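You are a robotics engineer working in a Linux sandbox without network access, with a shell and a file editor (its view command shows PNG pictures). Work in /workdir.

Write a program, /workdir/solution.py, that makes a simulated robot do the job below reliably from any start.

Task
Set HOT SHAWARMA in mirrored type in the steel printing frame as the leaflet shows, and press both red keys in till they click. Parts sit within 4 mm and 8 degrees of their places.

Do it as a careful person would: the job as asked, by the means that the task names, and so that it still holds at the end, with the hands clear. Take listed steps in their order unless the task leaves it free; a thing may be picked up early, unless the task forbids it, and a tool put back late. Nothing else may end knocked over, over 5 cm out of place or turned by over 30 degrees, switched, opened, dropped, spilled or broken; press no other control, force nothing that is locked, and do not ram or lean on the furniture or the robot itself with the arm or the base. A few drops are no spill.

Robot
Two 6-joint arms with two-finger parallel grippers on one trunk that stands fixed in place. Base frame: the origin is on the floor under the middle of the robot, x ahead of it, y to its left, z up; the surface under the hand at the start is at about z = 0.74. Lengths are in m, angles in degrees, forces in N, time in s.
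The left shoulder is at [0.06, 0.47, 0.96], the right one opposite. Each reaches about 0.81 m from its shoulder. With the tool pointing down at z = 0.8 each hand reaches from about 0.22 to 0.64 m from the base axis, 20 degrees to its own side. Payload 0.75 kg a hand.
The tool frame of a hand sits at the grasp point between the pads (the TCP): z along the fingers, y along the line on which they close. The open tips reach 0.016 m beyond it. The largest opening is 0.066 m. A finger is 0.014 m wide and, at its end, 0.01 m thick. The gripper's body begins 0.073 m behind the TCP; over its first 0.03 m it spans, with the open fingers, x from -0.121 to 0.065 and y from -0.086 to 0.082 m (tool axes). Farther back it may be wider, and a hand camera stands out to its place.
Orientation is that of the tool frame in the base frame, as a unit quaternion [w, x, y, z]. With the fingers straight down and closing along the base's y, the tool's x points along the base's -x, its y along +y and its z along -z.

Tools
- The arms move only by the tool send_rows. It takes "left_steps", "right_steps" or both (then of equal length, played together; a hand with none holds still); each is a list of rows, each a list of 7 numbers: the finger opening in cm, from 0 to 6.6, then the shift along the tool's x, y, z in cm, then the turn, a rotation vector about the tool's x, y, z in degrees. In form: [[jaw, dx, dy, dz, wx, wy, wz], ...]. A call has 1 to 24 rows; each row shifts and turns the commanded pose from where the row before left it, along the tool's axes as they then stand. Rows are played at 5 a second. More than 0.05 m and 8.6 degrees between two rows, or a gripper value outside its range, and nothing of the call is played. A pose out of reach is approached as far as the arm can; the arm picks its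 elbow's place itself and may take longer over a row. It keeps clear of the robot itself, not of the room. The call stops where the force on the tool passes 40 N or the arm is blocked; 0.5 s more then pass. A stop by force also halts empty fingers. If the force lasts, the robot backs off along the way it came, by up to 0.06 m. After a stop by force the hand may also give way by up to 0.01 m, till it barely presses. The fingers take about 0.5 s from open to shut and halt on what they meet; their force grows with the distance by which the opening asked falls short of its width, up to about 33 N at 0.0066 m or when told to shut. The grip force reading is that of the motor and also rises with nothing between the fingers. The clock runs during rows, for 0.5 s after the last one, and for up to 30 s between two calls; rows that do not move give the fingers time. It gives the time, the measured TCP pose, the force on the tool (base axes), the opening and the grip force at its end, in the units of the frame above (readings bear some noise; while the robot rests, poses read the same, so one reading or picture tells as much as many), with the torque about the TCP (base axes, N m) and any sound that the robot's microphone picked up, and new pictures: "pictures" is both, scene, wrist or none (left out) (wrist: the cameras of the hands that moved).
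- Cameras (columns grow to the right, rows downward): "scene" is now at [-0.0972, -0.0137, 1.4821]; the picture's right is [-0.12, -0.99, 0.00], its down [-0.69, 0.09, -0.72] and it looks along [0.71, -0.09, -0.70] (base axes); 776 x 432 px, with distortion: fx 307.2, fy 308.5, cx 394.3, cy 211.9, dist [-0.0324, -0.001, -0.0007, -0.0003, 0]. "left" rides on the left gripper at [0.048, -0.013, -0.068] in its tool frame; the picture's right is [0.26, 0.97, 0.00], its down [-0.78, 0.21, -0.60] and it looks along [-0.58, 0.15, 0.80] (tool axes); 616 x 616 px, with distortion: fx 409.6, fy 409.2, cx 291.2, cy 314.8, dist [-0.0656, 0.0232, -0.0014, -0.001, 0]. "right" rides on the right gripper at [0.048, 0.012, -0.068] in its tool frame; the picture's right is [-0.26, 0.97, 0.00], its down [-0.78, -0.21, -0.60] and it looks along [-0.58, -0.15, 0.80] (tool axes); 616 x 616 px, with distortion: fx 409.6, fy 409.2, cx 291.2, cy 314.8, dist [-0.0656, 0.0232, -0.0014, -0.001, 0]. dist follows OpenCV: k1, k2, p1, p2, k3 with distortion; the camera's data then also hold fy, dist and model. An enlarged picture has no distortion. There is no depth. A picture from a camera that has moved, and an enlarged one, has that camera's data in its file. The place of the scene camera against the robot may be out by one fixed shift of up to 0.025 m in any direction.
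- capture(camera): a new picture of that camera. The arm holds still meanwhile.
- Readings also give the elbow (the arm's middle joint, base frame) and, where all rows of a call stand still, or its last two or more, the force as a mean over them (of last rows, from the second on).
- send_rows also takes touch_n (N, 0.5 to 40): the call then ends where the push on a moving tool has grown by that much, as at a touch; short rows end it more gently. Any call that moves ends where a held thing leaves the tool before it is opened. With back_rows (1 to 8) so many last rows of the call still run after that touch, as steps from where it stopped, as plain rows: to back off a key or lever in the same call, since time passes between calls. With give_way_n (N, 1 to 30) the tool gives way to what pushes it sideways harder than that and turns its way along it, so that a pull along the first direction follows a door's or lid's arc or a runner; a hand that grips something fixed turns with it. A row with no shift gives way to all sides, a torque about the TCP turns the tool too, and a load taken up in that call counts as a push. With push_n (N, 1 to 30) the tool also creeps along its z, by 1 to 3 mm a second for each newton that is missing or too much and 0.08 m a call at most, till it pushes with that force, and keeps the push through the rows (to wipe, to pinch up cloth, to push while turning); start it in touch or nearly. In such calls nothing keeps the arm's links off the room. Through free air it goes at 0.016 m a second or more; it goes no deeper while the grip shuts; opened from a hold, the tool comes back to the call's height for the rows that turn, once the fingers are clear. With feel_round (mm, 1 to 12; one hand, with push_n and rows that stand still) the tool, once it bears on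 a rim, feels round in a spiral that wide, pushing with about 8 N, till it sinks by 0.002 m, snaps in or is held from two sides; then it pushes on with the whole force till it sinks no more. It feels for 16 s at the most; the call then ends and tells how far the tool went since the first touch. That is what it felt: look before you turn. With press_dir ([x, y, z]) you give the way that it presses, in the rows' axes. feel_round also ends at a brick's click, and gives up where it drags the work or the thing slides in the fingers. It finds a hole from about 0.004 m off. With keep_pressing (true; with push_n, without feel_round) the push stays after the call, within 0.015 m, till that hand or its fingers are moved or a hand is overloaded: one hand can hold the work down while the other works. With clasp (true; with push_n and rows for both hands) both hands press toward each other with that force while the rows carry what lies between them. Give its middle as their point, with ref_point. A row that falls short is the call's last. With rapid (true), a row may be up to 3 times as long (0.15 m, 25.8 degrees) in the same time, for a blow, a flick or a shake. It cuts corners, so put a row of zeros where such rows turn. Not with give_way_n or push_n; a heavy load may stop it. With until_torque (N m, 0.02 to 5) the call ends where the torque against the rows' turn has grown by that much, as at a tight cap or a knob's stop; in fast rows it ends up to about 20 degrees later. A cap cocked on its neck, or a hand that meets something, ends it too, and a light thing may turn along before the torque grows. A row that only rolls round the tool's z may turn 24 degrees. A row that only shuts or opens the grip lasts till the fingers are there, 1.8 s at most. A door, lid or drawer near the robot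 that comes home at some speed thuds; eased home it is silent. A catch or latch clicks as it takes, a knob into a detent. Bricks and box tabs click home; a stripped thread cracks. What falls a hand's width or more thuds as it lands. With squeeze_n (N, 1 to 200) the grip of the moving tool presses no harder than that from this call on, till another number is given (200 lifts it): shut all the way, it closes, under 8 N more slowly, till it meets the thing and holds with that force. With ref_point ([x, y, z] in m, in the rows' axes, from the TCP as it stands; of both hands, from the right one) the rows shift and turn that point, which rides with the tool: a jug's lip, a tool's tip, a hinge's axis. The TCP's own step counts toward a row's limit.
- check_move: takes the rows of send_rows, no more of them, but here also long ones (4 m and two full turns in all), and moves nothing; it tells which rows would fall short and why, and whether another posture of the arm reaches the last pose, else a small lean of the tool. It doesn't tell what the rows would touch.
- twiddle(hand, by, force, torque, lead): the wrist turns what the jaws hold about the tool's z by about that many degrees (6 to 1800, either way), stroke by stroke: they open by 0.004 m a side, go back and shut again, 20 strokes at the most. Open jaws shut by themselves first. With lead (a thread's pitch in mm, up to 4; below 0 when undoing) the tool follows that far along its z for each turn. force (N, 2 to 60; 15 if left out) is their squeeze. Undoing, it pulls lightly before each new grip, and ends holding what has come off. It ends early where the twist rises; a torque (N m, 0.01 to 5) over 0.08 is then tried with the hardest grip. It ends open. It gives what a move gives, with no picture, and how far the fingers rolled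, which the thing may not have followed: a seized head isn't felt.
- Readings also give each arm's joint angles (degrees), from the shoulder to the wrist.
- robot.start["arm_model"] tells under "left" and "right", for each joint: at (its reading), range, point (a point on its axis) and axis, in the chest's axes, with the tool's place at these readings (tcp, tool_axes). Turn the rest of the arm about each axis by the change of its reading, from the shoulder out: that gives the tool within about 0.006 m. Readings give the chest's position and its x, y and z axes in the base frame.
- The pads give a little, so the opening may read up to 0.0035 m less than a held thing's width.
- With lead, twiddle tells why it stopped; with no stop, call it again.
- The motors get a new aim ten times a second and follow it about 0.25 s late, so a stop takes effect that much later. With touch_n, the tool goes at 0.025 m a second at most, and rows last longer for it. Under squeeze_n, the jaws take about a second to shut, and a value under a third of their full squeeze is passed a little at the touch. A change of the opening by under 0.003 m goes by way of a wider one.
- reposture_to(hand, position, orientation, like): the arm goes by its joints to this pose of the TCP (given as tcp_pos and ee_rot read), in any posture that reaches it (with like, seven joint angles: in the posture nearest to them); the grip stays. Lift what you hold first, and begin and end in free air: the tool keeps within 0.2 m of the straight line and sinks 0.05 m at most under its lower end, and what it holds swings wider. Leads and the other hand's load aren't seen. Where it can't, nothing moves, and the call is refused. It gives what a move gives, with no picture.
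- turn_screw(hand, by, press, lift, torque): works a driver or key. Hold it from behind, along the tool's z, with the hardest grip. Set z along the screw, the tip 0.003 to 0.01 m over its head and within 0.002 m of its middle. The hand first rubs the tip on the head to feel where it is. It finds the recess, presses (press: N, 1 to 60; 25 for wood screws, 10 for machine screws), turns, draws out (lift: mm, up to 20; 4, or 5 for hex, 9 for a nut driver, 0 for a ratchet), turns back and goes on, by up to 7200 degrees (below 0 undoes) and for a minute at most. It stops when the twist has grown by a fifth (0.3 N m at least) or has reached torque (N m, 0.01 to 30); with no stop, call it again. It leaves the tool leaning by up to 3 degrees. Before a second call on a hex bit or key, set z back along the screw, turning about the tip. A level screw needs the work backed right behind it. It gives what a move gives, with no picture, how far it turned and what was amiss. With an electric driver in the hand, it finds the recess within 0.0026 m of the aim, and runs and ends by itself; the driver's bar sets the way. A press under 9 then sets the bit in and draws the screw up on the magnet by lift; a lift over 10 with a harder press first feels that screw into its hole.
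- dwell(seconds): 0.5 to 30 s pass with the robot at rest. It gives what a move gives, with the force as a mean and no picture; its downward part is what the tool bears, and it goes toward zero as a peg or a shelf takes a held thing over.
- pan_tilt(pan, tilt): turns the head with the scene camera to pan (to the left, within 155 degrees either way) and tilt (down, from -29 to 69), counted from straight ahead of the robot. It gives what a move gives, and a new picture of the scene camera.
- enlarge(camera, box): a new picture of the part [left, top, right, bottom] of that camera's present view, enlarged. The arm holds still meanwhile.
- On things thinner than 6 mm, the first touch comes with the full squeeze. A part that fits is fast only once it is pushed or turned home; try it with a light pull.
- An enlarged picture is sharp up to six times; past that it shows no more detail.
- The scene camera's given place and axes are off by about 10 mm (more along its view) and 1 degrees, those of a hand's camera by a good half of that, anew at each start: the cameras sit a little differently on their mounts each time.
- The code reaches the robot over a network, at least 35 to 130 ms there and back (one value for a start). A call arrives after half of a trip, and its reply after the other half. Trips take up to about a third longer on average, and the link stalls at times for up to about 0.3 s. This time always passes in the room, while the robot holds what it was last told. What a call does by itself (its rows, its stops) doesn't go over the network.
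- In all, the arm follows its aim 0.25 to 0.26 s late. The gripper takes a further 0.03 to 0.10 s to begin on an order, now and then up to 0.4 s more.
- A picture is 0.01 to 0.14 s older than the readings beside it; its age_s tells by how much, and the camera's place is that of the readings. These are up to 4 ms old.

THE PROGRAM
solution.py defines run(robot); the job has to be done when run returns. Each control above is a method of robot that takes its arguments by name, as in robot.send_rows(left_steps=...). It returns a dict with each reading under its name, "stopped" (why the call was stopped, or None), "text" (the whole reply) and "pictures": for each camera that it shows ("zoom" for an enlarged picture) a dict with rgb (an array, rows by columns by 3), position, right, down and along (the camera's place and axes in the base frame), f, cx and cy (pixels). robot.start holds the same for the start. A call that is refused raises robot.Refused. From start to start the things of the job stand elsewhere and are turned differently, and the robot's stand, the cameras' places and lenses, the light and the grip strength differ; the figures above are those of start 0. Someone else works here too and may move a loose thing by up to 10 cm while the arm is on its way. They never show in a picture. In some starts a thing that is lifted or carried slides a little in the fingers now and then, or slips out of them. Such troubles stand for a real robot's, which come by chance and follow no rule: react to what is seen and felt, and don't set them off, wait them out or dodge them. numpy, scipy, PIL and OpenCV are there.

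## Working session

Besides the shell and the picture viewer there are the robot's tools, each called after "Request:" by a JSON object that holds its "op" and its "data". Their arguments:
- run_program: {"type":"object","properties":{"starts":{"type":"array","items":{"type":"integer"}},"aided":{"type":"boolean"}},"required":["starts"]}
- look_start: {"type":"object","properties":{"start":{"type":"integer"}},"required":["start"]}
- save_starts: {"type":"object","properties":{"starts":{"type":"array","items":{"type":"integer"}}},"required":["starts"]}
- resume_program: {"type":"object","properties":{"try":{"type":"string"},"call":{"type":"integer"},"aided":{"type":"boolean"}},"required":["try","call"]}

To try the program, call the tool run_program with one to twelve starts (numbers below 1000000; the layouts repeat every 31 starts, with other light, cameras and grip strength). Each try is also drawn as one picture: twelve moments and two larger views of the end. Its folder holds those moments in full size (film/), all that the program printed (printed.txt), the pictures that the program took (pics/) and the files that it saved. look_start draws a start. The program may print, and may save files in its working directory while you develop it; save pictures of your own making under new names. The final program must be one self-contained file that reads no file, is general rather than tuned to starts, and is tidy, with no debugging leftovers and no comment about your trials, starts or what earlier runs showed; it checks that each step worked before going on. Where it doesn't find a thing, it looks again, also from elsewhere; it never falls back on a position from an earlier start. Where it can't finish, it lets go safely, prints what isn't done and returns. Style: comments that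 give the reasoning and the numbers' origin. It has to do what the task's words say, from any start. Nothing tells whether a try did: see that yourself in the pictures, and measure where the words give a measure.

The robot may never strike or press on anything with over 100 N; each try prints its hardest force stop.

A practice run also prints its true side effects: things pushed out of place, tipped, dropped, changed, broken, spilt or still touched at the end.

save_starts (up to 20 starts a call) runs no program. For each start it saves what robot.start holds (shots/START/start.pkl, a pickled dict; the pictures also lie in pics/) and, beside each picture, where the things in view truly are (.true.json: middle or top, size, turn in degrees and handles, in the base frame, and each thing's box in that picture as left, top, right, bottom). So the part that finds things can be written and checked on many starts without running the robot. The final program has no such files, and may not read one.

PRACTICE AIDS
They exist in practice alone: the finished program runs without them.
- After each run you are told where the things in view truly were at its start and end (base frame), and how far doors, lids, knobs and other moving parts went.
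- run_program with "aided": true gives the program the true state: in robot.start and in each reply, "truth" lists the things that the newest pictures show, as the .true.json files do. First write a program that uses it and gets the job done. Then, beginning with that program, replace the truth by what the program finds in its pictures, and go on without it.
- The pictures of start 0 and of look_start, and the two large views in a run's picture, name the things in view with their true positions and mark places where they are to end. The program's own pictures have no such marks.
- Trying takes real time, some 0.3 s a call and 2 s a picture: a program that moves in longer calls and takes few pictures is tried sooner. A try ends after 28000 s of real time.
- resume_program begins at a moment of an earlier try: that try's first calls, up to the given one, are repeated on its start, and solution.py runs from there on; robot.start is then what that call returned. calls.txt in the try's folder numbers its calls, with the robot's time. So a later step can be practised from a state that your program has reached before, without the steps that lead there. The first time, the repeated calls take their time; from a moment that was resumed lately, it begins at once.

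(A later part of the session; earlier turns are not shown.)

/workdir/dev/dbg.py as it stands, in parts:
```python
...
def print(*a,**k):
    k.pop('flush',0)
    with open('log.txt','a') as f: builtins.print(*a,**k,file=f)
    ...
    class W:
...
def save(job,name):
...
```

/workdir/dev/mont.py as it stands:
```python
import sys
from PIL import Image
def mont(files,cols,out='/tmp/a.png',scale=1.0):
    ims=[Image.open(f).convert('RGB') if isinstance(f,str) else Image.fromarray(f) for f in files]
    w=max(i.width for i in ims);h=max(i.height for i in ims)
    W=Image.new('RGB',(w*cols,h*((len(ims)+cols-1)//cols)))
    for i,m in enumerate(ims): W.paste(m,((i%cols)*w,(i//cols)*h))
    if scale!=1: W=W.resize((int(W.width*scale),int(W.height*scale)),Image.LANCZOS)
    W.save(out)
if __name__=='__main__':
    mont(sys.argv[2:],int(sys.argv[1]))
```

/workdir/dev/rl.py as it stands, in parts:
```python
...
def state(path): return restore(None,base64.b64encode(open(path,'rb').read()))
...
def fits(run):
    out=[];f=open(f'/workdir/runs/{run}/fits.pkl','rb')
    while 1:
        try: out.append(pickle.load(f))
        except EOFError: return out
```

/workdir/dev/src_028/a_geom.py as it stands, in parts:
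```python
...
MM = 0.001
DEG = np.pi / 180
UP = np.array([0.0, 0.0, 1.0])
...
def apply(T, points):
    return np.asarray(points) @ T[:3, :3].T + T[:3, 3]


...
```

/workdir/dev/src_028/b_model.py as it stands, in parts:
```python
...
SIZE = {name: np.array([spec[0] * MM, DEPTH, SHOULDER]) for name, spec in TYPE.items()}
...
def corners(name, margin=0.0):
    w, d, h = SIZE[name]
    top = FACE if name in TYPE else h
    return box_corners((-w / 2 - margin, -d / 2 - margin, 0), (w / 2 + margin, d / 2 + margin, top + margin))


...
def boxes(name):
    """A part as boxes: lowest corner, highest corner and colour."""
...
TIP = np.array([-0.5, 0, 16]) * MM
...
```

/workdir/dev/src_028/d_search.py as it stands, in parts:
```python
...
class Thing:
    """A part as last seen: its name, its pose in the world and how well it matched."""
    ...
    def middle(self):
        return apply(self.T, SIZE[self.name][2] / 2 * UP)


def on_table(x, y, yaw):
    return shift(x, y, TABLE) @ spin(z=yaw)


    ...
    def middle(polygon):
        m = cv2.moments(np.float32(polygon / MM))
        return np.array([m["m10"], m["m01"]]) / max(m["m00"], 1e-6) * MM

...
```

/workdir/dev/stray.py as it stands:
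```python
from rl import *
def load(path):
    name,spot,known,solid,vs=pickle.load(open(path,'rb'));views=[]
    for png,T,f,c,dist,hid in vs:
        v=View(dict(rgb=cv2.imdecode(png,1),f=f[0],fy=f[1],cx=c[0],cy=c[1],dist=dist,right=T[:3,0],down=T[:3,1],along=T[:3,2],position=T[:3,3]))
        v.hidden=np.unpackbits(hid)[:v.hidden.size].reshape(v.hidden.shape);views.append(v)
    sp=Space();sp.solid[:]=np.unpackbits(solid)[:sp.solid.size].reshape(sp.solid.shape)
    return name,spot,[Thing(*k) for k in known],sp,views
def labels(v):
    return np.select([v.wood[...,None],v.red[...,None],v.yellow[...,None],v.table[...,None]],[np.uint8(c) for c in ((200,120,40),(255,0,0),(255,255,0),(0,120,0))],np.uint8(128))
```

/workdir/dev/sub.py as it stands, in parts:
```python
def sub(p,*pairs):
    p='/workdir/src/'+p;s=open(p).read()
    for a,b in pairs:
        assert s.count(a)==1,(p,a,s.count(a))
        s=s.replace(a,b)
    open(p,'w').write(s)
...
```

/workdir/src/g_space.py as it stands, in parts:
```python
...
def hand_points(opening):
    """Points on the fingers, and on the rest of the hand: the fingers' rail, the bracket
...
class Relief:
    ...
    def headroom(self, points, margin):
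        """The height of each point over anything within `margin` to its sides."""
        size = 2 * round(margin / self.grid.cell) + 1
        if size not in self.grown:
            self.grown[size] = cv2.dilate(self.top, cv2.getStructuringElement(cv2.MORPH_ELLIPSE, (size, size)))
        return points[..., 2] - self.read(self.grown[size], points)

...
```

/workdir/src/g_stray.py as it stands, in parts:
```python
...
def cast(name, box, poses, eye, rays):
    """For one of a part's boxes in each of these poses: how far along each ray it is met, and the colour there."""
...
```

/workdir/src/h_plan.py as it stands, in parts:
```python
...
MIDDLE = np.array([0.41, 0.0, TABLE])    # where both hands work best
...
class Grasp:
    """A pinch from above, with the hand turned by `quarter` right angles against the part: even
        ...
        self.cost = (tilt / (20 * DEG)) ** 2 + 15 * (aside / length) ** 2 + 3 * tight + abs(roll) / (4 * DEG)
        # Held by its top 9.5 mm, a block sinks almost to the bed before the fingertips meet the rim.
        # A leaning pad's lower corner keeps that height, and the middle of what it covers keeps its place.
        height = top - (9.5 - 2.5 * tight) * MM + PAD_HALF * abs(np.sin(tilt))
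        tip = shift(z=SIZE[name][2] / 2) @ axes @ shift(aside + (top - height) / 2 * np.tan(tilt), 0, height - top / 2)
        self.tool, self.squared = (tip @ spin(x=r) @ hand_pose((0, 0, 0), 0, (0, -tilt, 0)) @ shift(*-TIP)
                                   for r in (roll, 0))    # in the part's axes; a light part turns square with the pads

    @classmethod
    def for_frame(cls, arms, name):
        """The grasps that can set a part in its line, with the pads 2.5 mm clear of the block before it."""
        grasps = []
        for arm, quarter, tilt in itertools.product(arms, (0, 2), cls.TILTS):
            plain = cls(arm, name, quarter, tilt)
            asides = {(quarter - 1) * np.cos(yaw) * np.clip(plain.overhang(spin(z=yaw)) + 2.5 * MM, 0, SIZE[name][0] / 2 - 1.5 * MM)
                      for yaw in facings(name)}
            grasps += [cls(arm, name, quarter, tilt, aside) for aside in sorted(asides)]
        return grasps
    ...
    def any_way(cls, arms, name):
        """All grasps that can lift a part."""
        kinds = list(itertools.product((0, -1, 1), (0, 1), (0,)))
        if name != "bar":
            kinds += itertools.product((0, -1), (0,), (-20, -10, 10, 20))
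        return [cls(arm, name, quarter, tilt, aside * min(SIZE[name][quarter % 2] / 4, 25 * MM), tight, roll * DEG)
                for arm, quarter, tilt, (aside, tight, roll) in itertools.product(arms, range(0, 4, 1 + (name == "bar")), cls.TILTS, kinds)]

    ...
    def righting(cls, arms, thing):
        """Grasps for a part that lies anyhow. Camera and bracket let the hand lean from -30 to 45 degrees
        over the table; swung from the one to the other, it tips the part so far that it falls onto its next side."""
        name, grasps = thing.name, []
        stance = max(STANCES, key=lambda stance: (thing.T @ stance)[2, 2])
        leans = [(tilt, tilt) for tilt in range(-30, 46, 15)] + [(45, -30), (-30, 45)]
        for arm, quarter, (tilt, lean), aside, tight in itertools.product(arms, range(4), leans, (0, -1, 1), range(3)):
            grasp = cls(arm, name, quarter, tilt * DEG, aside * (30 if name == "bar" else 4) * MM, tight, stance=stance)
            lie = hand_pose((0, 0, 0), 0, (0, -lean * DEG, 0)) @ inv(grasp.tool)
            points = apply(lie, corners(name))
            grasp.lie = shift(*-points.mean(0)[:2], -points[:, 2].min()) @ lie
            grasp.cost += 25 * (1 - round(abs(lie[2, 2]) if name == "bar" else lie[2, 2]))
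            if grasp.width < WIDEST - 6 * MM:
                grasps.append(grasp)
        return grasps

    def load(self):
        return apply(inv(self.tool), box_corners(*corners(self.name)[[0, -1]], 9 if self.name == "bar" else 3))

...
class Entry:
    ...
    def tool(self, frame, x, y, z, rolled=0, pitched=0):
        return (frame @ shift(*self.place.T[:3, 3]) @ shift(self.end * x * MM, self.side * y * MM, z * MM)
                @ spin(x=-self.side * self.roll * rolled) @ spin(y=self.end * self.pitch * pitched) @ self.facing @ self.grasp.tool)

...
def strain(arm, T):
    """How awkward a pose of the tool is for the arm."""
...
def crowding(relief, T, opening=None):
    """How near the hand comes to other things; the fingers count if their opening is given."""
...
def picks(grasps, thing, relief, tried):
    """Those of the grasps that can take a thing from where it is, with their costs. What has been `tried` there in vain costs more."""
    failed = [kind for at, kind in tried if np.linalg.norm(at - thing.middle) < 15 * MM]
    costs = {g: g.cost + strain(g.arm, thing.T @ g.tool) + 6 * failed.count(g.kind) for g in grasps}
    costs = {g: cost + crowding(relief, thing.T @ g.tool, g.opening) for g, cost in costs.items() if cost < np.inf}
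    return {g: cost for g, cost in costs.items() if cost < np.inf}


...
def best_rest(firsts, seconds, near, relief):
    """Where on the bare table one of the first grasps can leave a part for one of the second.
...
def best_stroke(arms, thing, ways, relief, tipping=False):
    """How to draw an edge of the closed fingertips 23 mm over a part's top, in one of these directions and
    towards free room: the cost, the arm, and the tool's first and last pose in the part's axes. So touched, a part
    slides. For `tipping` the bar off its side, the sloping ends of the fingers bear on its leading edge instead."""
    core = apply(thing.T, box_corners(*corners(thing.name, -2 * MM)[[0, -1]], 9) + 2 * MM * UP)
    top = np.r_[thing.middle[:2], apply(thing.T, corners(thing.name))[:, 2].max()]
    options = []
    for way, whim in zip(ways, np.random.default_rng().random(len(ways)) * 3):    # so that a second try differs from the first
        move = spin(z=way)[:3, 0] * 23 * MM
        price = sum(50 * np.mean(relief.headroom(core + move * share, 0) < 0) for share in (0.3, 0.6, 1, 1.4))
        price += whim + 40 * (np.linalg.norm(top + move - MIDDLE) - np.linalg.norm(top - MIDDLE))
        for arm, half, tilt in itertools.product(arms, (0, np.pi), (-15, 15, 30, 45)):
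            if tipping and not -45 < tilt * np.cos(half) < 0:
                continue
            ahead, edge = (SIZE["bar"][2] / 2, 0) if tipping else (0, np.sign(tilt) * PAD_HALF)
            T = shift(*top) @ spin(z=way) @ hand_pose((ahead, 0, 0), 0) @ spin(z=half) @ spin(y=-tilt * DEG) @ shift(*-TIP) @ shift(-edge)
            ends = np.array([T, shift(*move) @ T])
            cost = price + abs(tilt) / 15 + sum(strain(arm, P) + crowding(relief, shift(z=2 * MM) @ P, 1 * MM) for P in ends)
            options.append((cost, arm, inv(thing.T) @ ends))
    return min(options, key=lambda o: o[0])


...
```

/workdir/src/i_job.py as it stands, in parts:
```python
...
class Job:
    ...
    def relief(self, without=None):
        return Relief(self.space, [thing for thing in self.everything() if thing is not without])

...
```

```bash
cd /workdir; for s in 75 76 77 93; do echo == $s; grep -E "DROP|topple|stroked|locate|fetch|Trouble|plan|roomy [^0]|STOP|nudge|grip|miss" runs/030_start$s/log.txt | sed 's/np.float64//g; s/array//g; s/9999*/9/g' | cut -c1-120 | awk '{k=substr($0,1,25); if(c[k]++<6) print}'; done
```

```text
== 75
DROP bar
locate bar [ 318.9 -118.7  763.7] [-7.2 -3.8  5.8] 1979 1924 517
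fetch bar 0.4 (('right', 0, (0.0), 0, (0.0)), 0.0, ([350., -30., 740.]), ([0., 0., 1.]))
miss [2.9 3.3 7.1] [-1.6 -2.6  9.6] [ 56.2  49.2  69.3   2.6  59.2 -93.9]
Trouble: the fingers do not get down beside the bar
DROP bar
locate bar [ 319.9 -110.2  763.2] [ 9.2  3.6 -1.6] 1771 1750 404
fetch bar 0.4 (('right', 0, (0.0), 0, (0.0)), 0.0, ([350., -30., 740.]), ([0., 0., 1.]))
DROP bar
grip -5.0
Trouble: the fingers did not close squarely on the bar
locate bar [377.2 -45.3 748.4] [8.4 5.4 0.1] 1912 1866 12
topple 2.5
stroked [ 0.1 -1.8 -5. ]
locate bar [ 406.1 -105.9  747.6] [2.4 1.4 9.6] 2145 2066 29
DROP bar
DROP bar
DROP N
DROP E
locate N [ 400.4 -121.9  750.5] [-8.5  5.2  0.2] 1460 1251 81
fetch N 25.4 (('right', 3, (0.0), 0, (0.0)), 0.0, ([400. , -64.2, 750.5]), ([-0.9, -0.5,  0. ]))
roomy 36 (([401.5, -70. , 750.5]), ([-1., -0.,  0.]))
locate N [332.9 -72.  751.7] [ 6.9  0.2 -7.2] 1125 1070 56
fetch N 34.3 (('right', 0, (-1.0), 1, (0.0)), 45.0, ([ 410. , -121.1,  756.1]), ([ 0. ,  1. , -0.3]))
locate N [ 412.  -119.5  744.6] [ -0.2  -0.1 -10. ] 1158 1048 35
fetch N 28.4 (('right', 3, (0.0), 0, (0.0)), -29.96, ([ 379.6, -195.6,  760.4]), ([-0.8,  0.5, -0.3]))
grip 1.4
locate N [ 384.6 -197.1  755.8] [ 8.7 -4.9 -0.3] 1242 1022 329
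fetch N 3.0 (('right', 3, (0.0), 0, (0.0)), -29.96, ([ 431.5, -132.6,  743.9]), ([-0.1,  0.2,  1. ]))
grip 1.4
locate N [ 428.9 -120.3  743.9] [-8.6 -5.   0.2] 1236 1092 68
fetch N 25.6 (('right', 1, (0.0), 0, (0.0)), 0.0, ([350. , -78.5, 750.5]), ([ 0., -1.,  0.]))
roomy 36 (([410. , -98.5, 750.5]), ([ 0., -1.,  0.]))
locate N [ 410.2 -106.3  744.6] [ -0.5   0.3 -10. ] 1143 1072 12
fetch N 28.4 (('right', 0, (0.0), 0, (0.0)), -29.96, ([ 379.6, -195.6,  756.1]), ([-0.8,  0.5, -0.3]))
locate N [391.8 -66.1 754.3] [-9.9 -0.5 -1.5] 975 853 398
fetch N 26.1 (('right', 0, (0.0), 0, (0.0)), -14.98, ([ 415.8, -100. ,  750.5]), ([-0.5,  0.9,  0. ]))
roomy 36 (([ 460. , -135.7,  750.5]), ([-0.9,  0.5,  0. ]))
grip -30.0
Trouble: the fingers did not close squarely on the N
locate N [392.2 -52.8 750.9] [-9.9 -1.3  0.2] 1446 1269 127
fetch N 4.2 (('right', 0, (-1.0), 0, (0.0)), -29.96, ([391.5, -72.6, 742.7]), ([-0.1,  0.2,  1. ]))
locate N [395.1 -70.9 750.2] [-0.   0.1 10. ] 1399 1218 49
plan N 0.1 ('right', 1) 0.0 0 0.0 0.0 [ 468.4 -194.6]
plan E 0.3 ('right', 0) 0.0 0 0.0 0.0 [ 551.4 -288.8]
== 76
Trouble: the bar does not stand as it seemed to
DROP bar
DROP bar
STOP stopped in row 1 (right hand): the force on the tool passed its limit at 43 N (the readings are from after the stop
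Trouble: stopped in row 1 (right hand): the force on the tool passed its limit at 43 N (the readings are from after the 
DROP bar
DROP bar
DROP bar
DROP N
DROP E
locate N [399.2 -63.2 747.4] [  0.2 -10.    0.7] 1275 1193 28
fetch N 7.6 (('right', 0, (1.0), 1, (0.0)), -29.96, ([ 353. , -170. ,  742.7]), ([-0.3,  0. ,  1. ]))
locate N [433.5 -22.7 753.9] [ -0.2  -0.1 -10. ] 1409 1327 21
fetch N 30.3 (('right', 2, (0.0), 0, (0.0)), -29.96, ([538.9, -90. , 756.1]), ([ 1. , -0. , -0.3]))
locate N [545.6 -88.  751.9] [ -0.2  -0.1 -10. ] 1406 1358 5
fetch N 30.0 (('right', 0, (0.0), 0, (0.0)), -29.96, ([ 538.9, -130. ,  756.1]), ([ 1. ,  0. , -0.3]))
locate N [ 546.4 -127.3  753. ] [  0.3   0.2 -10. ] 1485 1399 11
fetch N 30.3 (('right', 2, (0.0), 0, (0.0)), -29.96, ([538.9, -90. , 756.1]), ([ 1. , -0. , -0.3]))
locate N [545.6 -90.2 749.3] [10.   0.3  0. ] 1439 1376 8
fetch N 26.5 (('right', 2, (0.0), 0, (0.0)), 14.98, ([424.3, -40. , 750.5]), ([0.5, 0.9, 0. ]))
roomy 36 (([420. , -55.7, 750.5]), ([-0.9,  0.5,  0. ]))
locate N [410.3 -49.1 750.9] [-8.6  5.2  0.2] 1453 1273 89
fetch N 4.1 (('left', 2, (0.0), 0, (0.0)), -29.96, ([292.6, 171.5, 742.7]), ([-0.2, -0.1,  1. ]))
plan N 3.3 ('left', 2) 0.0 0 25.0 0.0 [478.6  -6.4]
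locate E [387.8  21.2 747.3] [ 2.7 -9.6  0.8] 1193 1099 37
fetch E 30.2 (('left', 1, (-1.0), 0, (0.0)), 0.0, ([430. ,  58.5, 747. ]), ([0., 1., 0.]))
roomy 36 (([461.5, 210. , 747. ]), ([-1.,  0.,  0.]))
locate E [452.9 208.7 745.8] [-10.   -0.    0.1] 1220 1086 55
fetch E 5.3 (('left', 0, (0.0), 0, (0.0)), -29.96, ([330. , 287. , 741.8]), ([0. , 0.3, 1. ]))
plan E 12.4 ('left', 1) 0.0 0 -5.0 0.0 [390. -10.]
plan E 1.9 ('right', 3) 0.0 0 20.0 0.0 [539.  -71.3]
== 77
DROP bar
miss [ 2.4  5.5 16.4] [-4.1 -3.1 16.5] [ 49.4  57.1  53.7 -16.8  80.3 122.5]
Trouble: the fingers do not get down beside the bar
miss [ 1.4  7.2 17.3] [-3.9 -0.8 17.8] [ 46.1  52.   62.   -8.1  71.  -63. ]
Trouble: the fingers do not get down beside the bar
miss [ 3.1 10.7 15.8] [-1.9  0.3 11.1] [ 51.1  59.7  50.  -20.7  83.3 124.4]
Trouble: the fingers do not get down beside the bar
DROP bar
DROP bar
DROP bar
DROP bar
locate bar [ 341.8 -105.2  757.8] [-0.3 -1.2  9.9] 2185 2126 230
fetch bar 66.5 (('right', 2, (1.0), 2, (0.0)), -14.98, ([410., -10., 740.]), ([ 0., -0.,  1.]))
miss [ 1.8 -0.2  7.2] [-3.7 -7.8 15.5] [ 71.9  36.2 106.7 -68.   47.9  30.4]
Trouble: the fingers do not get down beside the bar
locate bar [ 341.6 -103.5  757.8] [ 7.1  3.2 -6.3] 2228 2203 206
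fetch bar 65.7 (('right', 0, (1.0), 2, (0.0)), -14.98, ([410., -10., 740.]), ([ 0., -0.,  1.]))
miss [1.9 1.  7.3] [-2.8 -6.7 11. ] [ 72.   36.4 106.3 -68.2  47.8  30.7]
Trouble: the fingers do not get down beside the bar
locate bar [ 342.4 -105.1  757.7] [-7.5 -3.1  5.9] 2199 2177 215
fetch bar 73.8 (('right', 2, (0.0), 2, (0.0)), -14.98, ([ 410., -110.,  740.]), ([0., 0., 1.]))
nudge bar 1.1
stroked [-0.7  0.3 -5.2]
locate bar [ 342.1 -105.1  757.8] [ 7.2  3.1 -6.2] 2132 2116 150
fetch bar 66.5 (('right', 2, (1.0), 2, (0.0)), -14.98, ([410., -10., 740.]), ([ 0., -0.,  1.]))
miss [1.2 0.4 7.1] [-6.7 -8.4 16.5] [ 71.9  36.2 106.7 -68.3  47.6  30.7]
Trouble: the fingers do not get down beside the bar
locate bar [ 342.4 -104.9  757.2] [-1.9  0.5 -9.8] 2160 2145 179
fetch bar 77.0 (('right', 0, (1.0), 2, (0.0)), 0.0, ([430., -50., 740.]), ([0., 0., 1.]))
nudge bar 0.5
stroked [-0.4  0.7 -5.1]
locate bar [ 341.6 -104.7  758.2] [-7.4 -3.1  6. ] 2227 2194 189
fetch bar 65.9 (('right', 0, (1.0), 2, (0.0)), -14.98, ([430., -50., 740.]), ([ 0., -0.,  1.]))
miss [ 1.1 -0.5  7.2] [ -5.9 -11.   16.9] [ 72.   36.2 106.8 -68.4  47.8  31.1]
locate bar [ 343.  -105.   756.7] [3.8 0.3 9.3] 2167 2152 164
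fetch bar 74.6 (('right', 2, (0.0), 2, (0.0)), -14.98, ([430., -50., 740.]), ([ 0., -0.,  1.]))
nudge bar 1.2
stroked [-1.8  1.2 -4.9]
locate bar [ 342.3 -104.4  757.4] [-6.9 -3.   6.6] 2252 2227 234
fetch bar 76.8 (('right', 0, (1.0), 2, (0.0)), 0.0, ([430., -50., 740.]), ([0., 0., 1.]))
nudge bar 0.6
stroked [-1.6  1.5 -5.1]
locate bar [ 342.4 -104.4  758.3] [-4.1 -0.4 -9.1] 2202 2181 179
fetch bar 66.7 (('right', 2, (1.0), 2, (0.0)), -14.98, ([430., -50., 740.]), ([ 0., -0.,  1.]))
miss [0.9 2.2 7.2] [-3.1 -7.3 10.7] [ 72.   36.5 105.8 -67.2  48.1  29.5]
locate bar [ 343.4 -106.   756.2] [ 1.3 -0.7  9.9] 2172 2152 177
fetch bar inf
nudge bar 1.2
stroked [ 0.1  1.  -4.3]
locate bar [ 343.  -105.7  757.1] [ 6.7  3.  -6.8] 2291 2255 32
fetch bar 73.2 (('right', 0, (0.0), 2, (0.0)), -14.98, ([430., -50., 740.]), ([ 0., -0.,  1.]))
nudge bar 0.4
stroked [-1.4  1.4 -5.4]
locate bar [ 342.5 -104.   757.1] [-7.8 -2.9  5.6] 2155 2118 157
fetch bar inf
nudge bar 0.6
stroked [-0.6  0.  -5.7]
locate bar [ 342.7 -104.5  757.8] [-7.  -3.   6.5] 2221 2192 190
fetch bar 71.5 (('right', 0, (0.0), 2, (0.0)), -14.98, ([430., -50., 740.]), ([ 0., -0.,  1.]))
nudge bar 0.9
stroked [ 1.6 -0.4 -5.1]
locate bar [ 342.9 -106.   757.1] [-3.6 -0.1 -9.3] 2158 2151 156
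fetch bar 73.2 (('right', 2, (0.0), 2, (0.0)), -14.98, ([430., -50., 740.]), ([ 0., -0.,  1.]))
nudge bar 1.7
stroked [-1.8  1.2 -4.7]
locate bar [ 342.5 -104.9  757.8] [3.6 0.2 9.3] 2184 2173 176
fetch bar 73.3 (('right', 2, (0.0), 2, (0.0)), -14.98, ([430., -50., 740.]), ([ 0., -0.,  1.]))
nudge bar 1.2
stroked [-1.7  0.1 -4.9]
locate bar [ 342.8 -105.2  757.1] [-3.2 -0.1 -9.5] 2194 2177 186
fetch bar 73.0 (('right', 2, (0.0), 2, (0.0)), -14.98, ([430., -50., 740.]), ([ 0., -0.,  1.]))
nudge bar 0.7
stroked [-1.   1.3 -4.8]
locate bar [ 342.8 -105.4  757. ] [ 7.   3.1 -6.4] 2168 2147 174
fetch bar 74.8 (('right', 0, (0.0), 2, (0.0)), -14.98, ([430., -50., 740.]), ([ 0., -0.,  1.]))
nudge bar 1.8
stroked [-0.4  0.4 -6.2]
locate bar [ 343. -105.  757.] [-3.8 -0.2 -9.2] 2139 2128 136
fetch bar 74.7 (('right', 2, (0.0), 2, (0.0)), -14.98, ([430., -50., 740.]), ([ 0., -0.,  1.]))
nudge bar 2.2
stroked [ 1.3  1.  -5.2]
locate bar [ 343.2 -106.3  757.2] [-4.5 -0.4 -8.9] 2222 2197 188
fetch bar 68.4 (('right', 2, (1.0), 2, (0.0)), -14.98, ([430., -50., 740.]), ([ 0., -0.,  1.]))
miss [-0.1  0.2  7.7] [ -8.9 -10.2  18.4] [ 71.7  35.9 107.1 -68.3  47.3  30.4]
locate bar [ 343.5 -105.7  756.4] [ 1.7 -0.5  9.8] 2148 2123 150
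fetch bar inf
nudge bar 0.8
stroked [ 0.7 -0.1 -5.5]
locate bar [ 343.5 -105.9  756.8] [ 2.  -0.5  9.8] 2154 2142 154
fetch bar 73.8 (('right', 0, (0.0), 2, (0.0)), 14.98, ([430., -50., 740.]), ([ 0., -0.,  1.]))
nudge bar 1.1
stroked [-1.6  1.3 -4.8]
locate bar [ 342.6 -104.3  757.1] [-6.9 -2.9  6.6] 2205 2179 189
fetch bar 78.4 (('right', 0, (1.0), 2, (0.0)), 0.0, ([430., -50., 740.]), ([0., 0., 1.]))
nudge bar 1.9
stroked [ 0.1  0.9 -6.1]
locate bar [ 342.9 -105.6  756.8] [ 3.2 -0.   9.5] 2195 2179 190
fetch bar 74.7 (('right', 2, (0.0), 2, (0.0)), -14.98, ([430., -50., 740.]), ([ 0., -0.,  1.]))
nudge bar 1.6
stroked [-1.4  0.5 -5.3]
locate bar [ 343.3 -105.4  756.3] [-7.5 -2.9  5.9] 2179 2148 155
fetch bar inf
nudge bar 0.2
stroked [-0.2 -0.9 -6.2]
locate bar [ 343.  -104.8  756.9] [4.8 0.6 8.7] 2167 2148 153
fetch bar 33.0 (('right', 2, (0.0), 1, (0.0)), 14.98, ([435.2, -47. , 748. ]), ([-0.9, -0.5, -0. ]))
grip -12.0
Trouble: the fingers did not close squarely on the bar
locate bar [ 339.7 -157.7  750.8] [-1.   1.3 -9.9] 1488 1199 641
topple 42.1
fetch bar 25.8 (('right', 2, (1.0), 0, (0.0)), 0.0, ([444.8, -73. , 748. ]), ([ 0.9,  0.5, -0. ]))
grip 2.8
Trouble: the fingers did not close squarely on the bar
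locate bar [ 340.8 -109.1  763.3] [ 6.8  1.5 -7.2] 1213 1024 442
fetch bar 26.1 (('right', 0, (0.0), 0, (0.0)), 0.0, ([ 384.8, -187. ,  748. ]), ([ 0.9, -0.5, -0. ]))
grip -12.0
Trouble: the fingers did not close squarely on the bar
locate bar [ 342.6 -109.6  760.3] [ 8.4  0.9 -5.3] 1095 921 361
fetch bar 26.0 (('right', 0, (1.0), 0, (0.0)), 0.0, ([435.2, -27. , 748. ]), ([-0.9, -0.5, -0. ]))
grip -11.8
Trouble: the fingers did not close squarely on the bar
locate bar [ 336.1 -108.   752. ] [ 4.8  0.8 -8.7] 1230 1118 483
fetch bar 14.6 (('right', 2, (-1.0), 0, (0.0)), -14.98, ([450., -70., 740.]), ([ 0., -0.,  1.]))
miss [1.6 3.  9.6] [-3.7 -6.4 17. ] [ 47.7  34.3 100.1  29.3  36.8 115.5]
locate N [ 498.4 -102.4  749.9] [ 5.3  8.5 -0. ] 1435 1344 24
fetch N 25.9 (('right', 3, (0.0), 0, (0.0)), -14.98, ([430. , -41.5, 750.5]), ([-0.,  1.,  0.]))
roomy 36 (([441.5, -30. , 750.5]), ([-1.,  0.,  0.]))
locate N [432.9 -29.6 749.6] [-10.    0.   -0.1] 1420 1264 59
fetch N 2.9 (('right', 2, (0.0), 0, (0.0)), -29.96, ([430. , -33. , 742.7]), ([-0. ,  0.3,  1. ]))
plan N 0.5 ('right', 0) 0.0 0 5.0 0.0 [ 481.2 -110.2]
== 93
DROP bar
miss [ 2.4 -0.9 11.3] [-12.1 -13.2  30.1] [  20.2   26.4  122.5   59.5   31.3 -118.2]
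Trouble: the fingers do not get down beside the bar
locate bar [ 387.1 -246.   745.5] [ -0.4  -0.  -10. ] 1856 1838 1
miss [ 1.9 -0.5 12.3] [-10.8 -12.1  27.4] [  20.4   26.2  122.6   59.6   31.  -118.4]
Trouble: the fingers do not get down beside the bar
miss [ 3.6  1.5 13.7] [-7.9 -9.  26.7] [  17.9   27.4  123.6   69.5   34.2 -129.6]
Trouble: the fingers do not get down beside the bar
miss [ 1.7  0.1 13.1] [-8.  -6.6 29.5] [ 35.3  28.2 109.8   0.2  39.6 128.9]
Trouble: the fingers do not get down beside the bar
locate bar [ 386.9 -245.6  745.8] [ -0.3  -0.  -10. ] 1864 1845 1
STOP stopped in row 3 (right hand): the force on the tool passed its limit at 43 N (the readings are from after the stop
Trouble: stopped in row 3 (right hand): the force on the tool passed its limit at 43 N (the readings are from after the 
miss [ 3.4  1.1 15.4] [-10.   -8.5  31.5] [ 27.9  25.5 117.2  27.5  29.8  98.6]
Trouble: the fingers do not get down beside the bar
miss [ 3.9  0.9 15.6] [ -7.3 -10.   37.5] [ 28.   25.4 117.4  26.8  29.2 -80.8]
Trouble: the fingers do not get down beside the bar
STOP stopped in row 3 (right hand): the force on the tool passed its limit at 43 N (the readings are from after the stop
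Trouble: stopped in row 3 (right hand): the force on the tool passed its limit at 43 N (the readings are from after the 
miss [ 4.4  2.9 13.1] [-7.7 -7.2 27.2] [  20.4   26.5  122.5   61.7   31.  -120. ]
miss [ 1.3 -0.8 13.1] [-6.  -7.5 28.2] [ 35.2  28.1 109.9   0.1  39.8 128.7]
locate bar [ 387.  -246.   745.5] [ -1.   0. -10.] 1881 1858 1
miss [ 2.6  0.6 15.3] [-14.8 -14.1  34.4] [  23.1   25.7  120.6   48.5   29.7 -105.4]
locate bar [ 386.9 -245.8  745.9] [-0.2  0.  10. ] 1870 1852 0
miss [ 2.6 -0.1 12.4] [-13.4 -13.9  32.1] [  20.3   26.4  122.5   60.    31.3 -118.7]
miss [ 2.9  1.1 12.4] [-10.3 -12.4  31.2] [  20.3   26.4  122.5   60.6   31.4 -119.2]
locate bar [ 386.7 -245.9  746.5] [ 0.4 -0.  10. ] 1877 1842 10
STOP stopped in row 3 (right hand): the force on the tool passed its limit at 40 N (the readings are from after the stop
Trouble: stopped in row 3 (right hand): the force on the tool passed its limit at 40 N (the readings are from after the 
locate bar [ 386.7 -245.6  746.2] [-0.1 -0.  10. ] 1879 1852 1
STOP stopped in row 3 (right hand): the force on the tool passed its limit at 44 N (the readings are from after the stop
Trouble: stopped in row 3 (right hand): the force on the tool passed its limit at 44 N (the readings are from after the 
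locate bar [ 387.1 -245.9  745.6] [-0.2  0.  10. ] 1862 1834 3
miss [ 0.8 -2.2 14.5] [-13.9 -12.9  33.6] [ 27.7  25.5 117.5  26.7  30.3  99.1]
STOP stopped in row 1 (right hand): the force on the tool passed its limit at 44 N (the readings are from after the stop
locate bar [ 386.8 -245.7  745.9] [ 0.3  0.  10. ] 1867 1847 2
miss [ 3.1 -0.1 12.1] [-13.1 -14.4  29.7] [  20.3   26.5  122.3   59.8   31.3 -118.9]
locate bar [ 386.7 -245.7  746. ] [ 0.4 -0.  10. ] 1877 1853 1
miss [ 1.3 -0.7 11.9] [-11.5 -12.6  29.8] [ 27.9  25.5 117.2  26.6  30.3  99. ]
miss [ 3.7  0.4 14.5] [ -8.5 -11.2  32.9] [ 27.8  25.6 117.1  26.3  29.9 -80.9]
STOP stopped in row 3 (right hand): the force on the tool passed its limit at 40 N (the readings are from after the stop
Trouble: stopped in row 3 (right hand): the force on the tool passed its limit at 40 N (the readings are from after the 
```

```bash
cd /workdir; grep -n -B2 -A3 "miss \[ 2.4 -0.9" runs/030_start93/log.txt | cut -c1-120; grep -n -B6 -A3 "STOP" runs/030_start76/log.txt | cut -c1-120; grep -n -A1 "locate bar \[ 341.8" runs/030_start77/log.txt;  grep -n -B1 "miss \[ 2.4  5.5" runs/030_start77/log.txt; ls runs/030_start93/film; python3 dev/mont.py 2 runs/030_start93/film/0[3-6]*.png
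```

```text
10-pick #5 bar 0.86/65 [ 2.5  1.1 -0.3 -0.  -0.1 -0.3]
11-down [ 2.4 -0.9 11.3]
12:miss [ 2.4 -0.9 11.3] [-12.1 -13.2  30.1] [  20.2   26.4  122.5   59.5   31.3 -118.2]
13-Trouble: the fingers do not get down beside the bar
14-TROUBLE [ 389.2 -253.3  773.1]
15-after trouble #6
15-survey [304.4  20.8 740. ] AAAEHHMNORSTWbkkss
16-pick #8 bar 1.00/103 [ 1.  -1.  -0.5 -0.   0.   0.2]
17-DROP bar
18-frame #9 f 0.72/308 [-0.7 -2.6 -1.  -0.2  0.1  0.1]
19-survey [304.4  20.8 740. ] AAAEHHMNORSTWbkkss
20-pick #10 bar 1.00/79 [ 0.2  1.  -0.5  0.  -0.   0.1]
21:STOP stopped in row 1 (right hand): the force on the tool passed its limit at 43 N (the readings are from after the s
22-Trouble: stopped in row 1 (right hand): the force on the tool passed its limit at 43 N (the readings are from after t
23-TROUBLE [ 418.  -209.8  797.5]
24-after trouble #11
50:locate bar [ 341.8 -105.2  757.8] [-0.3 -1.2  9.9] 2185 2126 230
51-stray #22 True
11-down [ 2.4  5.5 16.4]
12:miss [ 2.4  5.5 16.4] [-4.1 -3.1 16.5] [ 49.4  57.1  53.7 -16.8  80.3 122.5]
00_0s.png
01_26s.png
02_61s.png
03_101s.png
04_141s.png
05_176s.png
06_221s.png
07_283s.png
08_352s.png
09_462s.png
10_579s.png
11_679s.png
```

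View /tmp/a.png

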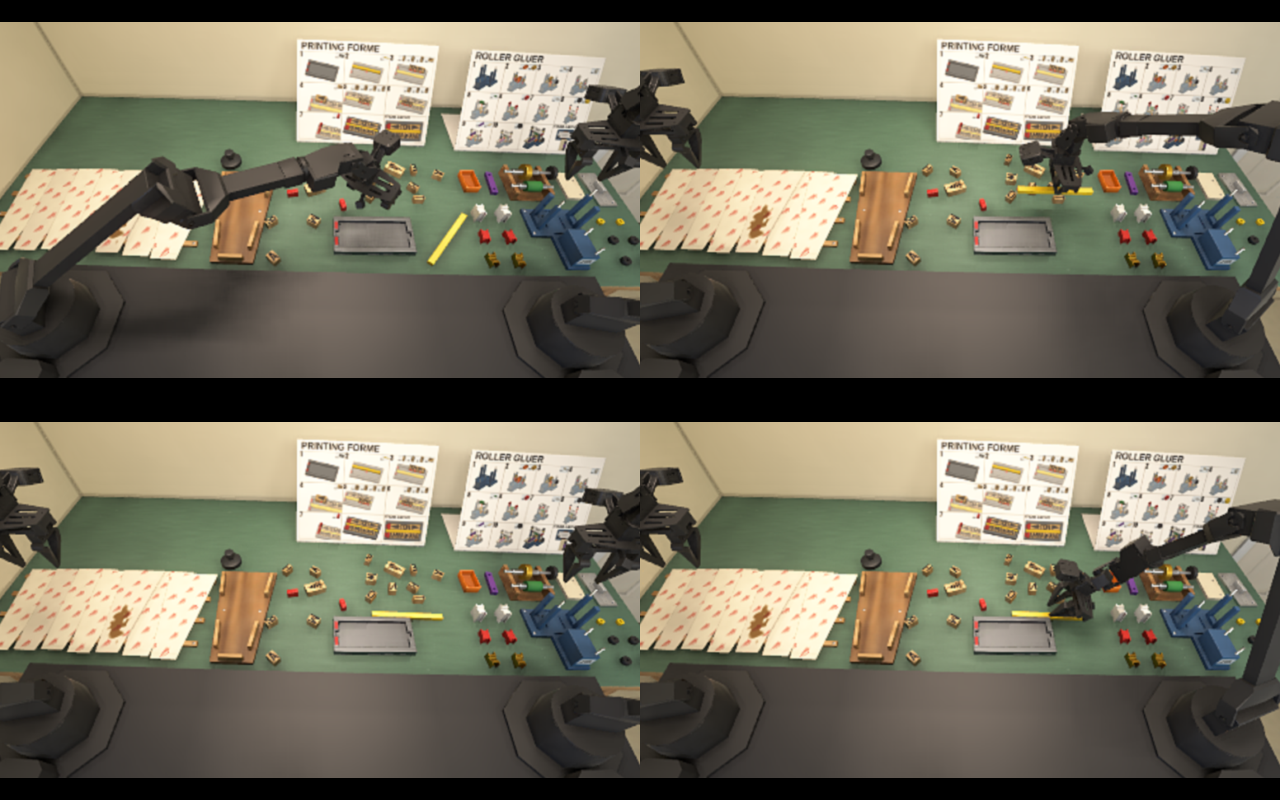

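```bash
cd /workdir; grep -A4 "^STOP" runs/030_start76/log.txt | cut -c100-400;  python3 -c "
from PIL import Image
a=Image.open('runs/030_start77/s022.jpg').resize((1968,462));W=Image.new('RGB',(1968,462*2));W.paste(a,(0,0))
for i,f in enumerate(['030_start76/v010','030_start76/v011','030_start76/v012','030_start77/v005']): W.paste(Image.open('runs/'+f+'.jpg').resize((480,462)),(i*490,462))
W.save('/tmp/a.png')"; sed -n 5,14p runs/030_start77/log.txt | cut -c1-100
```

```text
e from after the stop); the commanded pose is now the measured one [0.9 0.  0. ] 1 22.0
s are from after the stop); the commanded pose is now the measured one



saved cal call 55
pick #3 bar 0.99/103 [ 1.2  1.1 -1.5 -0.2  0.1  0.5]
DROP bar
frame #4 f 0.68/308 [-1.2 -2.6 -2.1 -0.3  0.   0.6]
survey [271.4 -59.9 740. ] AAAEHHMNORSTWbkkss
pick #5 bar 0.90/68 [ 1.2  0.6 -0.2  0.  -0.1 -1. ]
down [ 2.4  5.5 16.4]
miss [ 2.4  5.5 16.4] [-4.1 -3.1 16.5] [ 49.4  57.1  53.7 -16.8  80.3 122.5]
Trouble: the fingers do not get down beside the bar
TROUBLE [449.7 -97.7 778.5]
```

View /tmp/a.png

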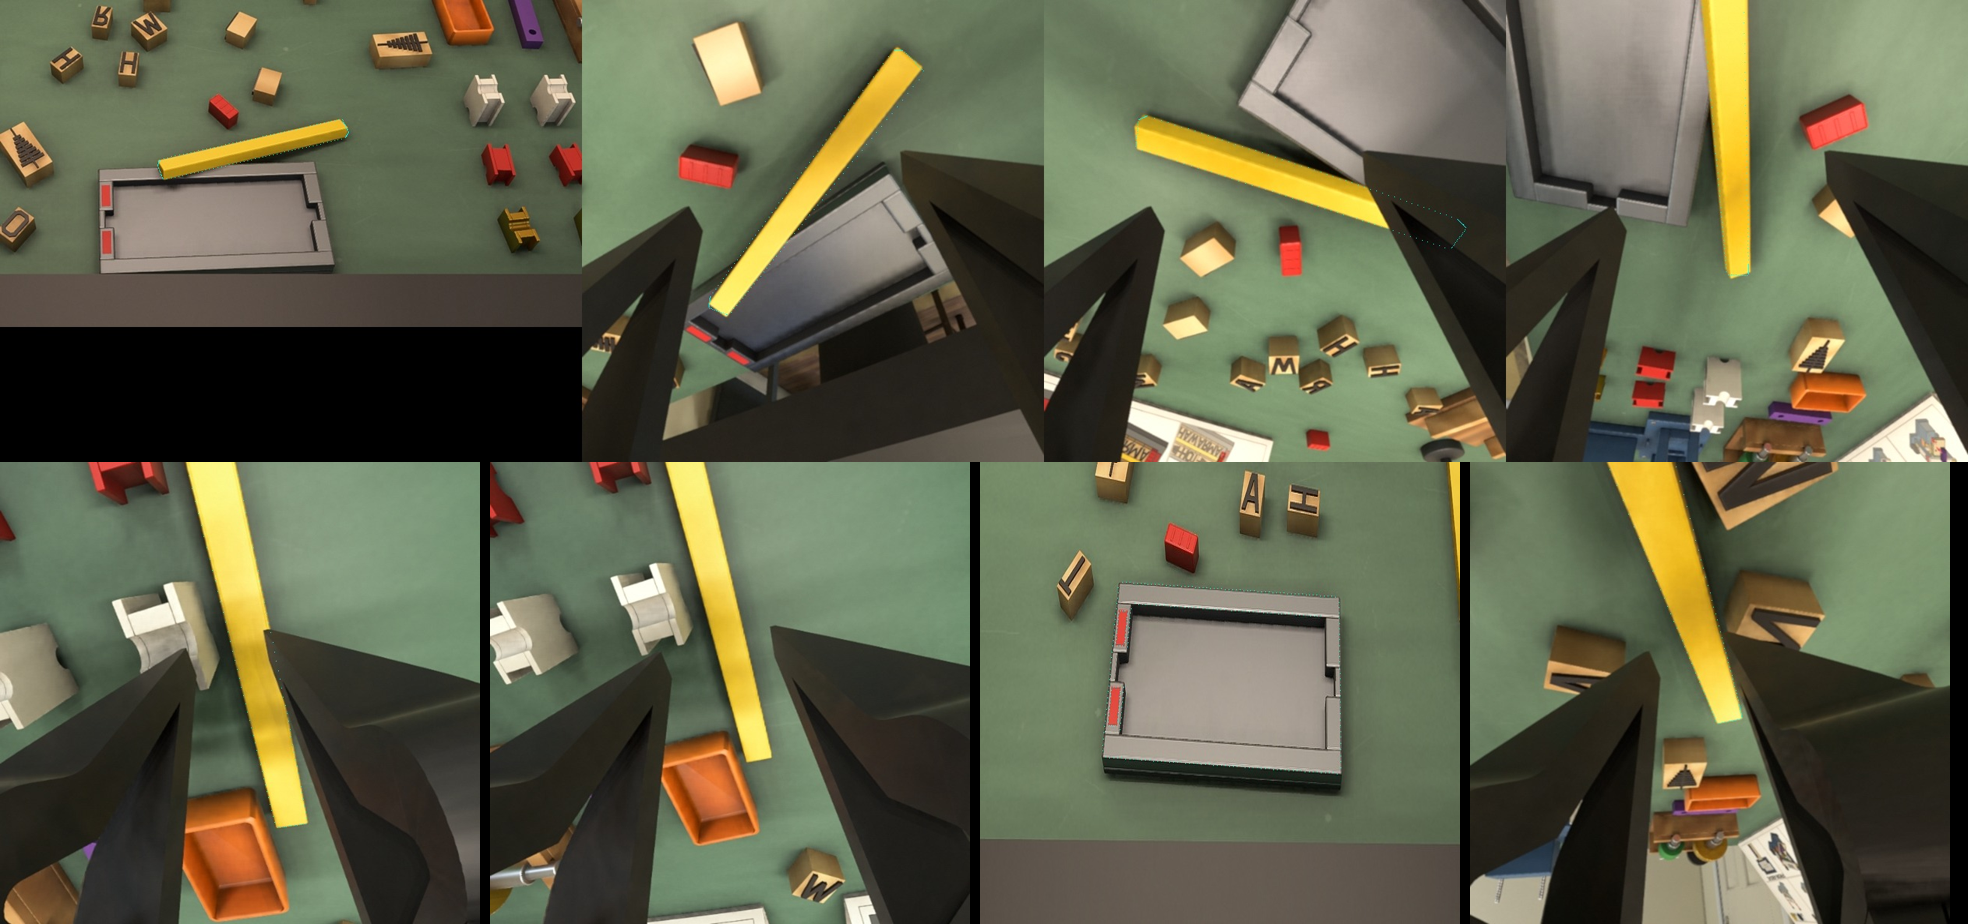

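```bash
cd /workdir/dev; sed -n 60,80p ../src/b_model.py; cat > /tmp/e.py <<'E'
from sub import *
sub('h_plan.py',("""        kinds = list(itertools.product((0, -1, 1), (0, 1), (0,)))
        if name != "bar":
""","""        kinds = list(itertools.product(cls.asides(name), (0, 1), (0,)))
        if name != "bar":
"""),
("aside * min(SIZE[name][quarter % 2] / 4, 25 * MM)","aside * min(SIZE[name][quarter % 2] / 4, 22 * MM)"),
("leans, (0, -1, 1), range(3)):","leans, cls.asides(name), range(3)):"),
('''aside * (30 if name == "bar" else 4) * MM''','''aside * (22 if name == "bar" else 4) * MM'''),
('''    @classmethod
    def for_frame(''','''    @staticmethod
    def asides(name):
        """Steps along a part. The bar may have room for the fingers only near an end."""
        return (0, -1, 1, -2, 2, -3, 3) if name == "bar" else (0, -1, 1)

    @classmethod
    def for_frame('''),
("""    top = np.r_[thing.middle[:2], apply(thing.T, corners(thing.name))[:, 2].max()]
""","""    depth = cast(thing.name, boxes(thing.name)[0], thing.T[None], thing.middle + UP, np.float32([-UP]))[0].item()
    top = thing.middle + (1 - depth) * UP
"""))
E
PYTHONPATH=. python3 /tmp/e.py; cat > t53.py <<'E'
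from rl import *
from stray import *
job=state('/workdir/runs/030_start77/cal.st')
import time
name,spot,known,solid,views=pickle.load(open('/workdir/runs/030_start77/s022.pkl','rb'))
job.things=[Thing(*k) for k in known[1:]]
job.space.solid[:]=np.unpackbits(solid)[:job.space.solid.size].reshape(job.space.solid.shape)
F=[f for f in fits('030_start77') if f[0]=='pick' and f[1]=='bar' and f[-1]>22][0]
th=Thing('bar',F[3]);rel=job.relief();t=time.time()
gs=Grasp.righting(job.arms,th);firsts=picks(gs,th,rel,[]);c,g,T=best_rest(firsts,dict.fromkeys(firsts,0),MIDDLE,rel);print(c,g.kind,g.tool[:3,3],time.time()-t,len(gs))
c,a,e=best_stroke(job.arms,th,np.arange(0,360,45)*DEG,rel);print(c,apply(th.T@e[0],TIP),th.middle)
for n in ('N','key','bar'):
    th=Thing(n,on_table(.4,.1,0));c,a,e=best_stroke(job.arms,th,np.arange(0,360,45)*DEG,rel);print(n,apply(th.T@e[0],TIP))
E
python3 t53.py
```

```text
SIZE = {name: np.array([spec[0] * MM, DEPTH, SHOULDER]) for name, spec in TYPE.items()}
SIZE.update(key=np.array([14, 30, 20]) * MM, bar=np.array([193, 16, 12]) * MM,
            frame=np.r_[2 * FRAME_HALF, RIM])
SAME_BOTH_WAYS = {"H", "O", "S", "N", "key", "bar"}


def corners(name, margin=0.0):
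    w, d, h = SIZE[name]
    top = FACE if name in TYPE else h
    return box_corners((-w / 2 - margin, -d / 2 - margin, 0), (w / 2 + margin, d / 2 + margin, top + margin))


BARE, GREY, WOOD, RED, YELLOW = range(5)    # colours: of the table, of steel and ink, and of the parts


def boxes(name):
    """A part as boxes: lowest corner, highest corner and colour."""
    if name != "frame":
        return [(*corners(name)[[0, -1]], {"key": RED, "bar": YELLOW}.get(name, WOOD))]
    (x, y), (u, v), (a, b) = FRAME_HALF, BED_HALF, MARK_HALF
    steel = [((-x, -y, 0), (x, y, BED)), ((-x, -y, 0), (x, -v, RIM)), ((-x, v, 0), (x, y, RIM)),
70.12745663593336 ('right', 2, np.float64(1.0), 2, np.float64(0.0)) [-0.04  0.    0.02] 0.43263888359069824 672
1.3803819716481964 [ 0.34 -0.11  0.77] [ 0.34 -0.11  0.76]
N [0.4  0.09 0.76]
key [0.4  0.09 0.76]
bar [0.4  0.09 0.75]
```

```bash
cd /workdir/dev; cat >> t53.py <<'E'
th=Thing('bar',F[3]);print(th.T)
for g in gs:
    if g.tilt==0 and g.kind[3]==0 and g.kind[0]=='right':
        T=th.T@g.tool;fi,bo=(apply(T,p) for p in hand_points(g.opening))
        print(g.kind[1],(apply(T,TIP)/MM).round(),round(g.cost,1),round(strain(g.arm,T),1),round(crowding(rel,T,g.opening),1),(rel.headroom(bo,5*MM).min()/MM).round(),(rel.headroom(fi,0).min()/MM).round())
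E
python3 t53.py | tail -20
```

```text
key [0.4  0.1  0.76]
bar [0.4  0.09 0.75]
[[ 0.31  0.7  -0.65  0.35]
 [-0.94  0.15 -0.29 -0.1 ]
 [-0.11  0.7   0.7   0.75]
 [ 0.    0.    0.    1.  ]]
0 [ 344. -104.  755.] 0.0 inf inf -3.0 -19.0
0 [337. -83. 758.] 0.2 8.7 inf -2.0 -18.0
0 [ 351. -125.  753.] 0.2 inf inf -4.0 -16.0
0 [330. -63. 760.] 0.8 6.5 inf 0.0 -15.0
0 [ 358. -146.  751.] 0.8 inf inf -3.0 -9.0
0 [323. -42. 762.] 1.8 4.7 inf -37.0 -13.0
0 [ 365. -166.  748.] 1.8 inf inf -4.0 -9.0
2 [ 344. -104.  755.] 0.0 inf inf -3.0 -19.0
2 [ 351. -125.  753.] 0.2 inf inf -2.0 -16.0
2 [337. -83. 758.] 0.2 8.7 inf -2.0 -18.0
2 [ 358. -146.  751.] 0.8 inf inf -3.0 -9.0
2 [330. -63. 760.] 0.8 6.5 inf 0.0 -15.0
2 [ 365. -166.  748.] 1.8 inf inf -4.0 -9.0
2 [323. -42. 762.] 1.8 4.5 inf -37.0 -13.0
```

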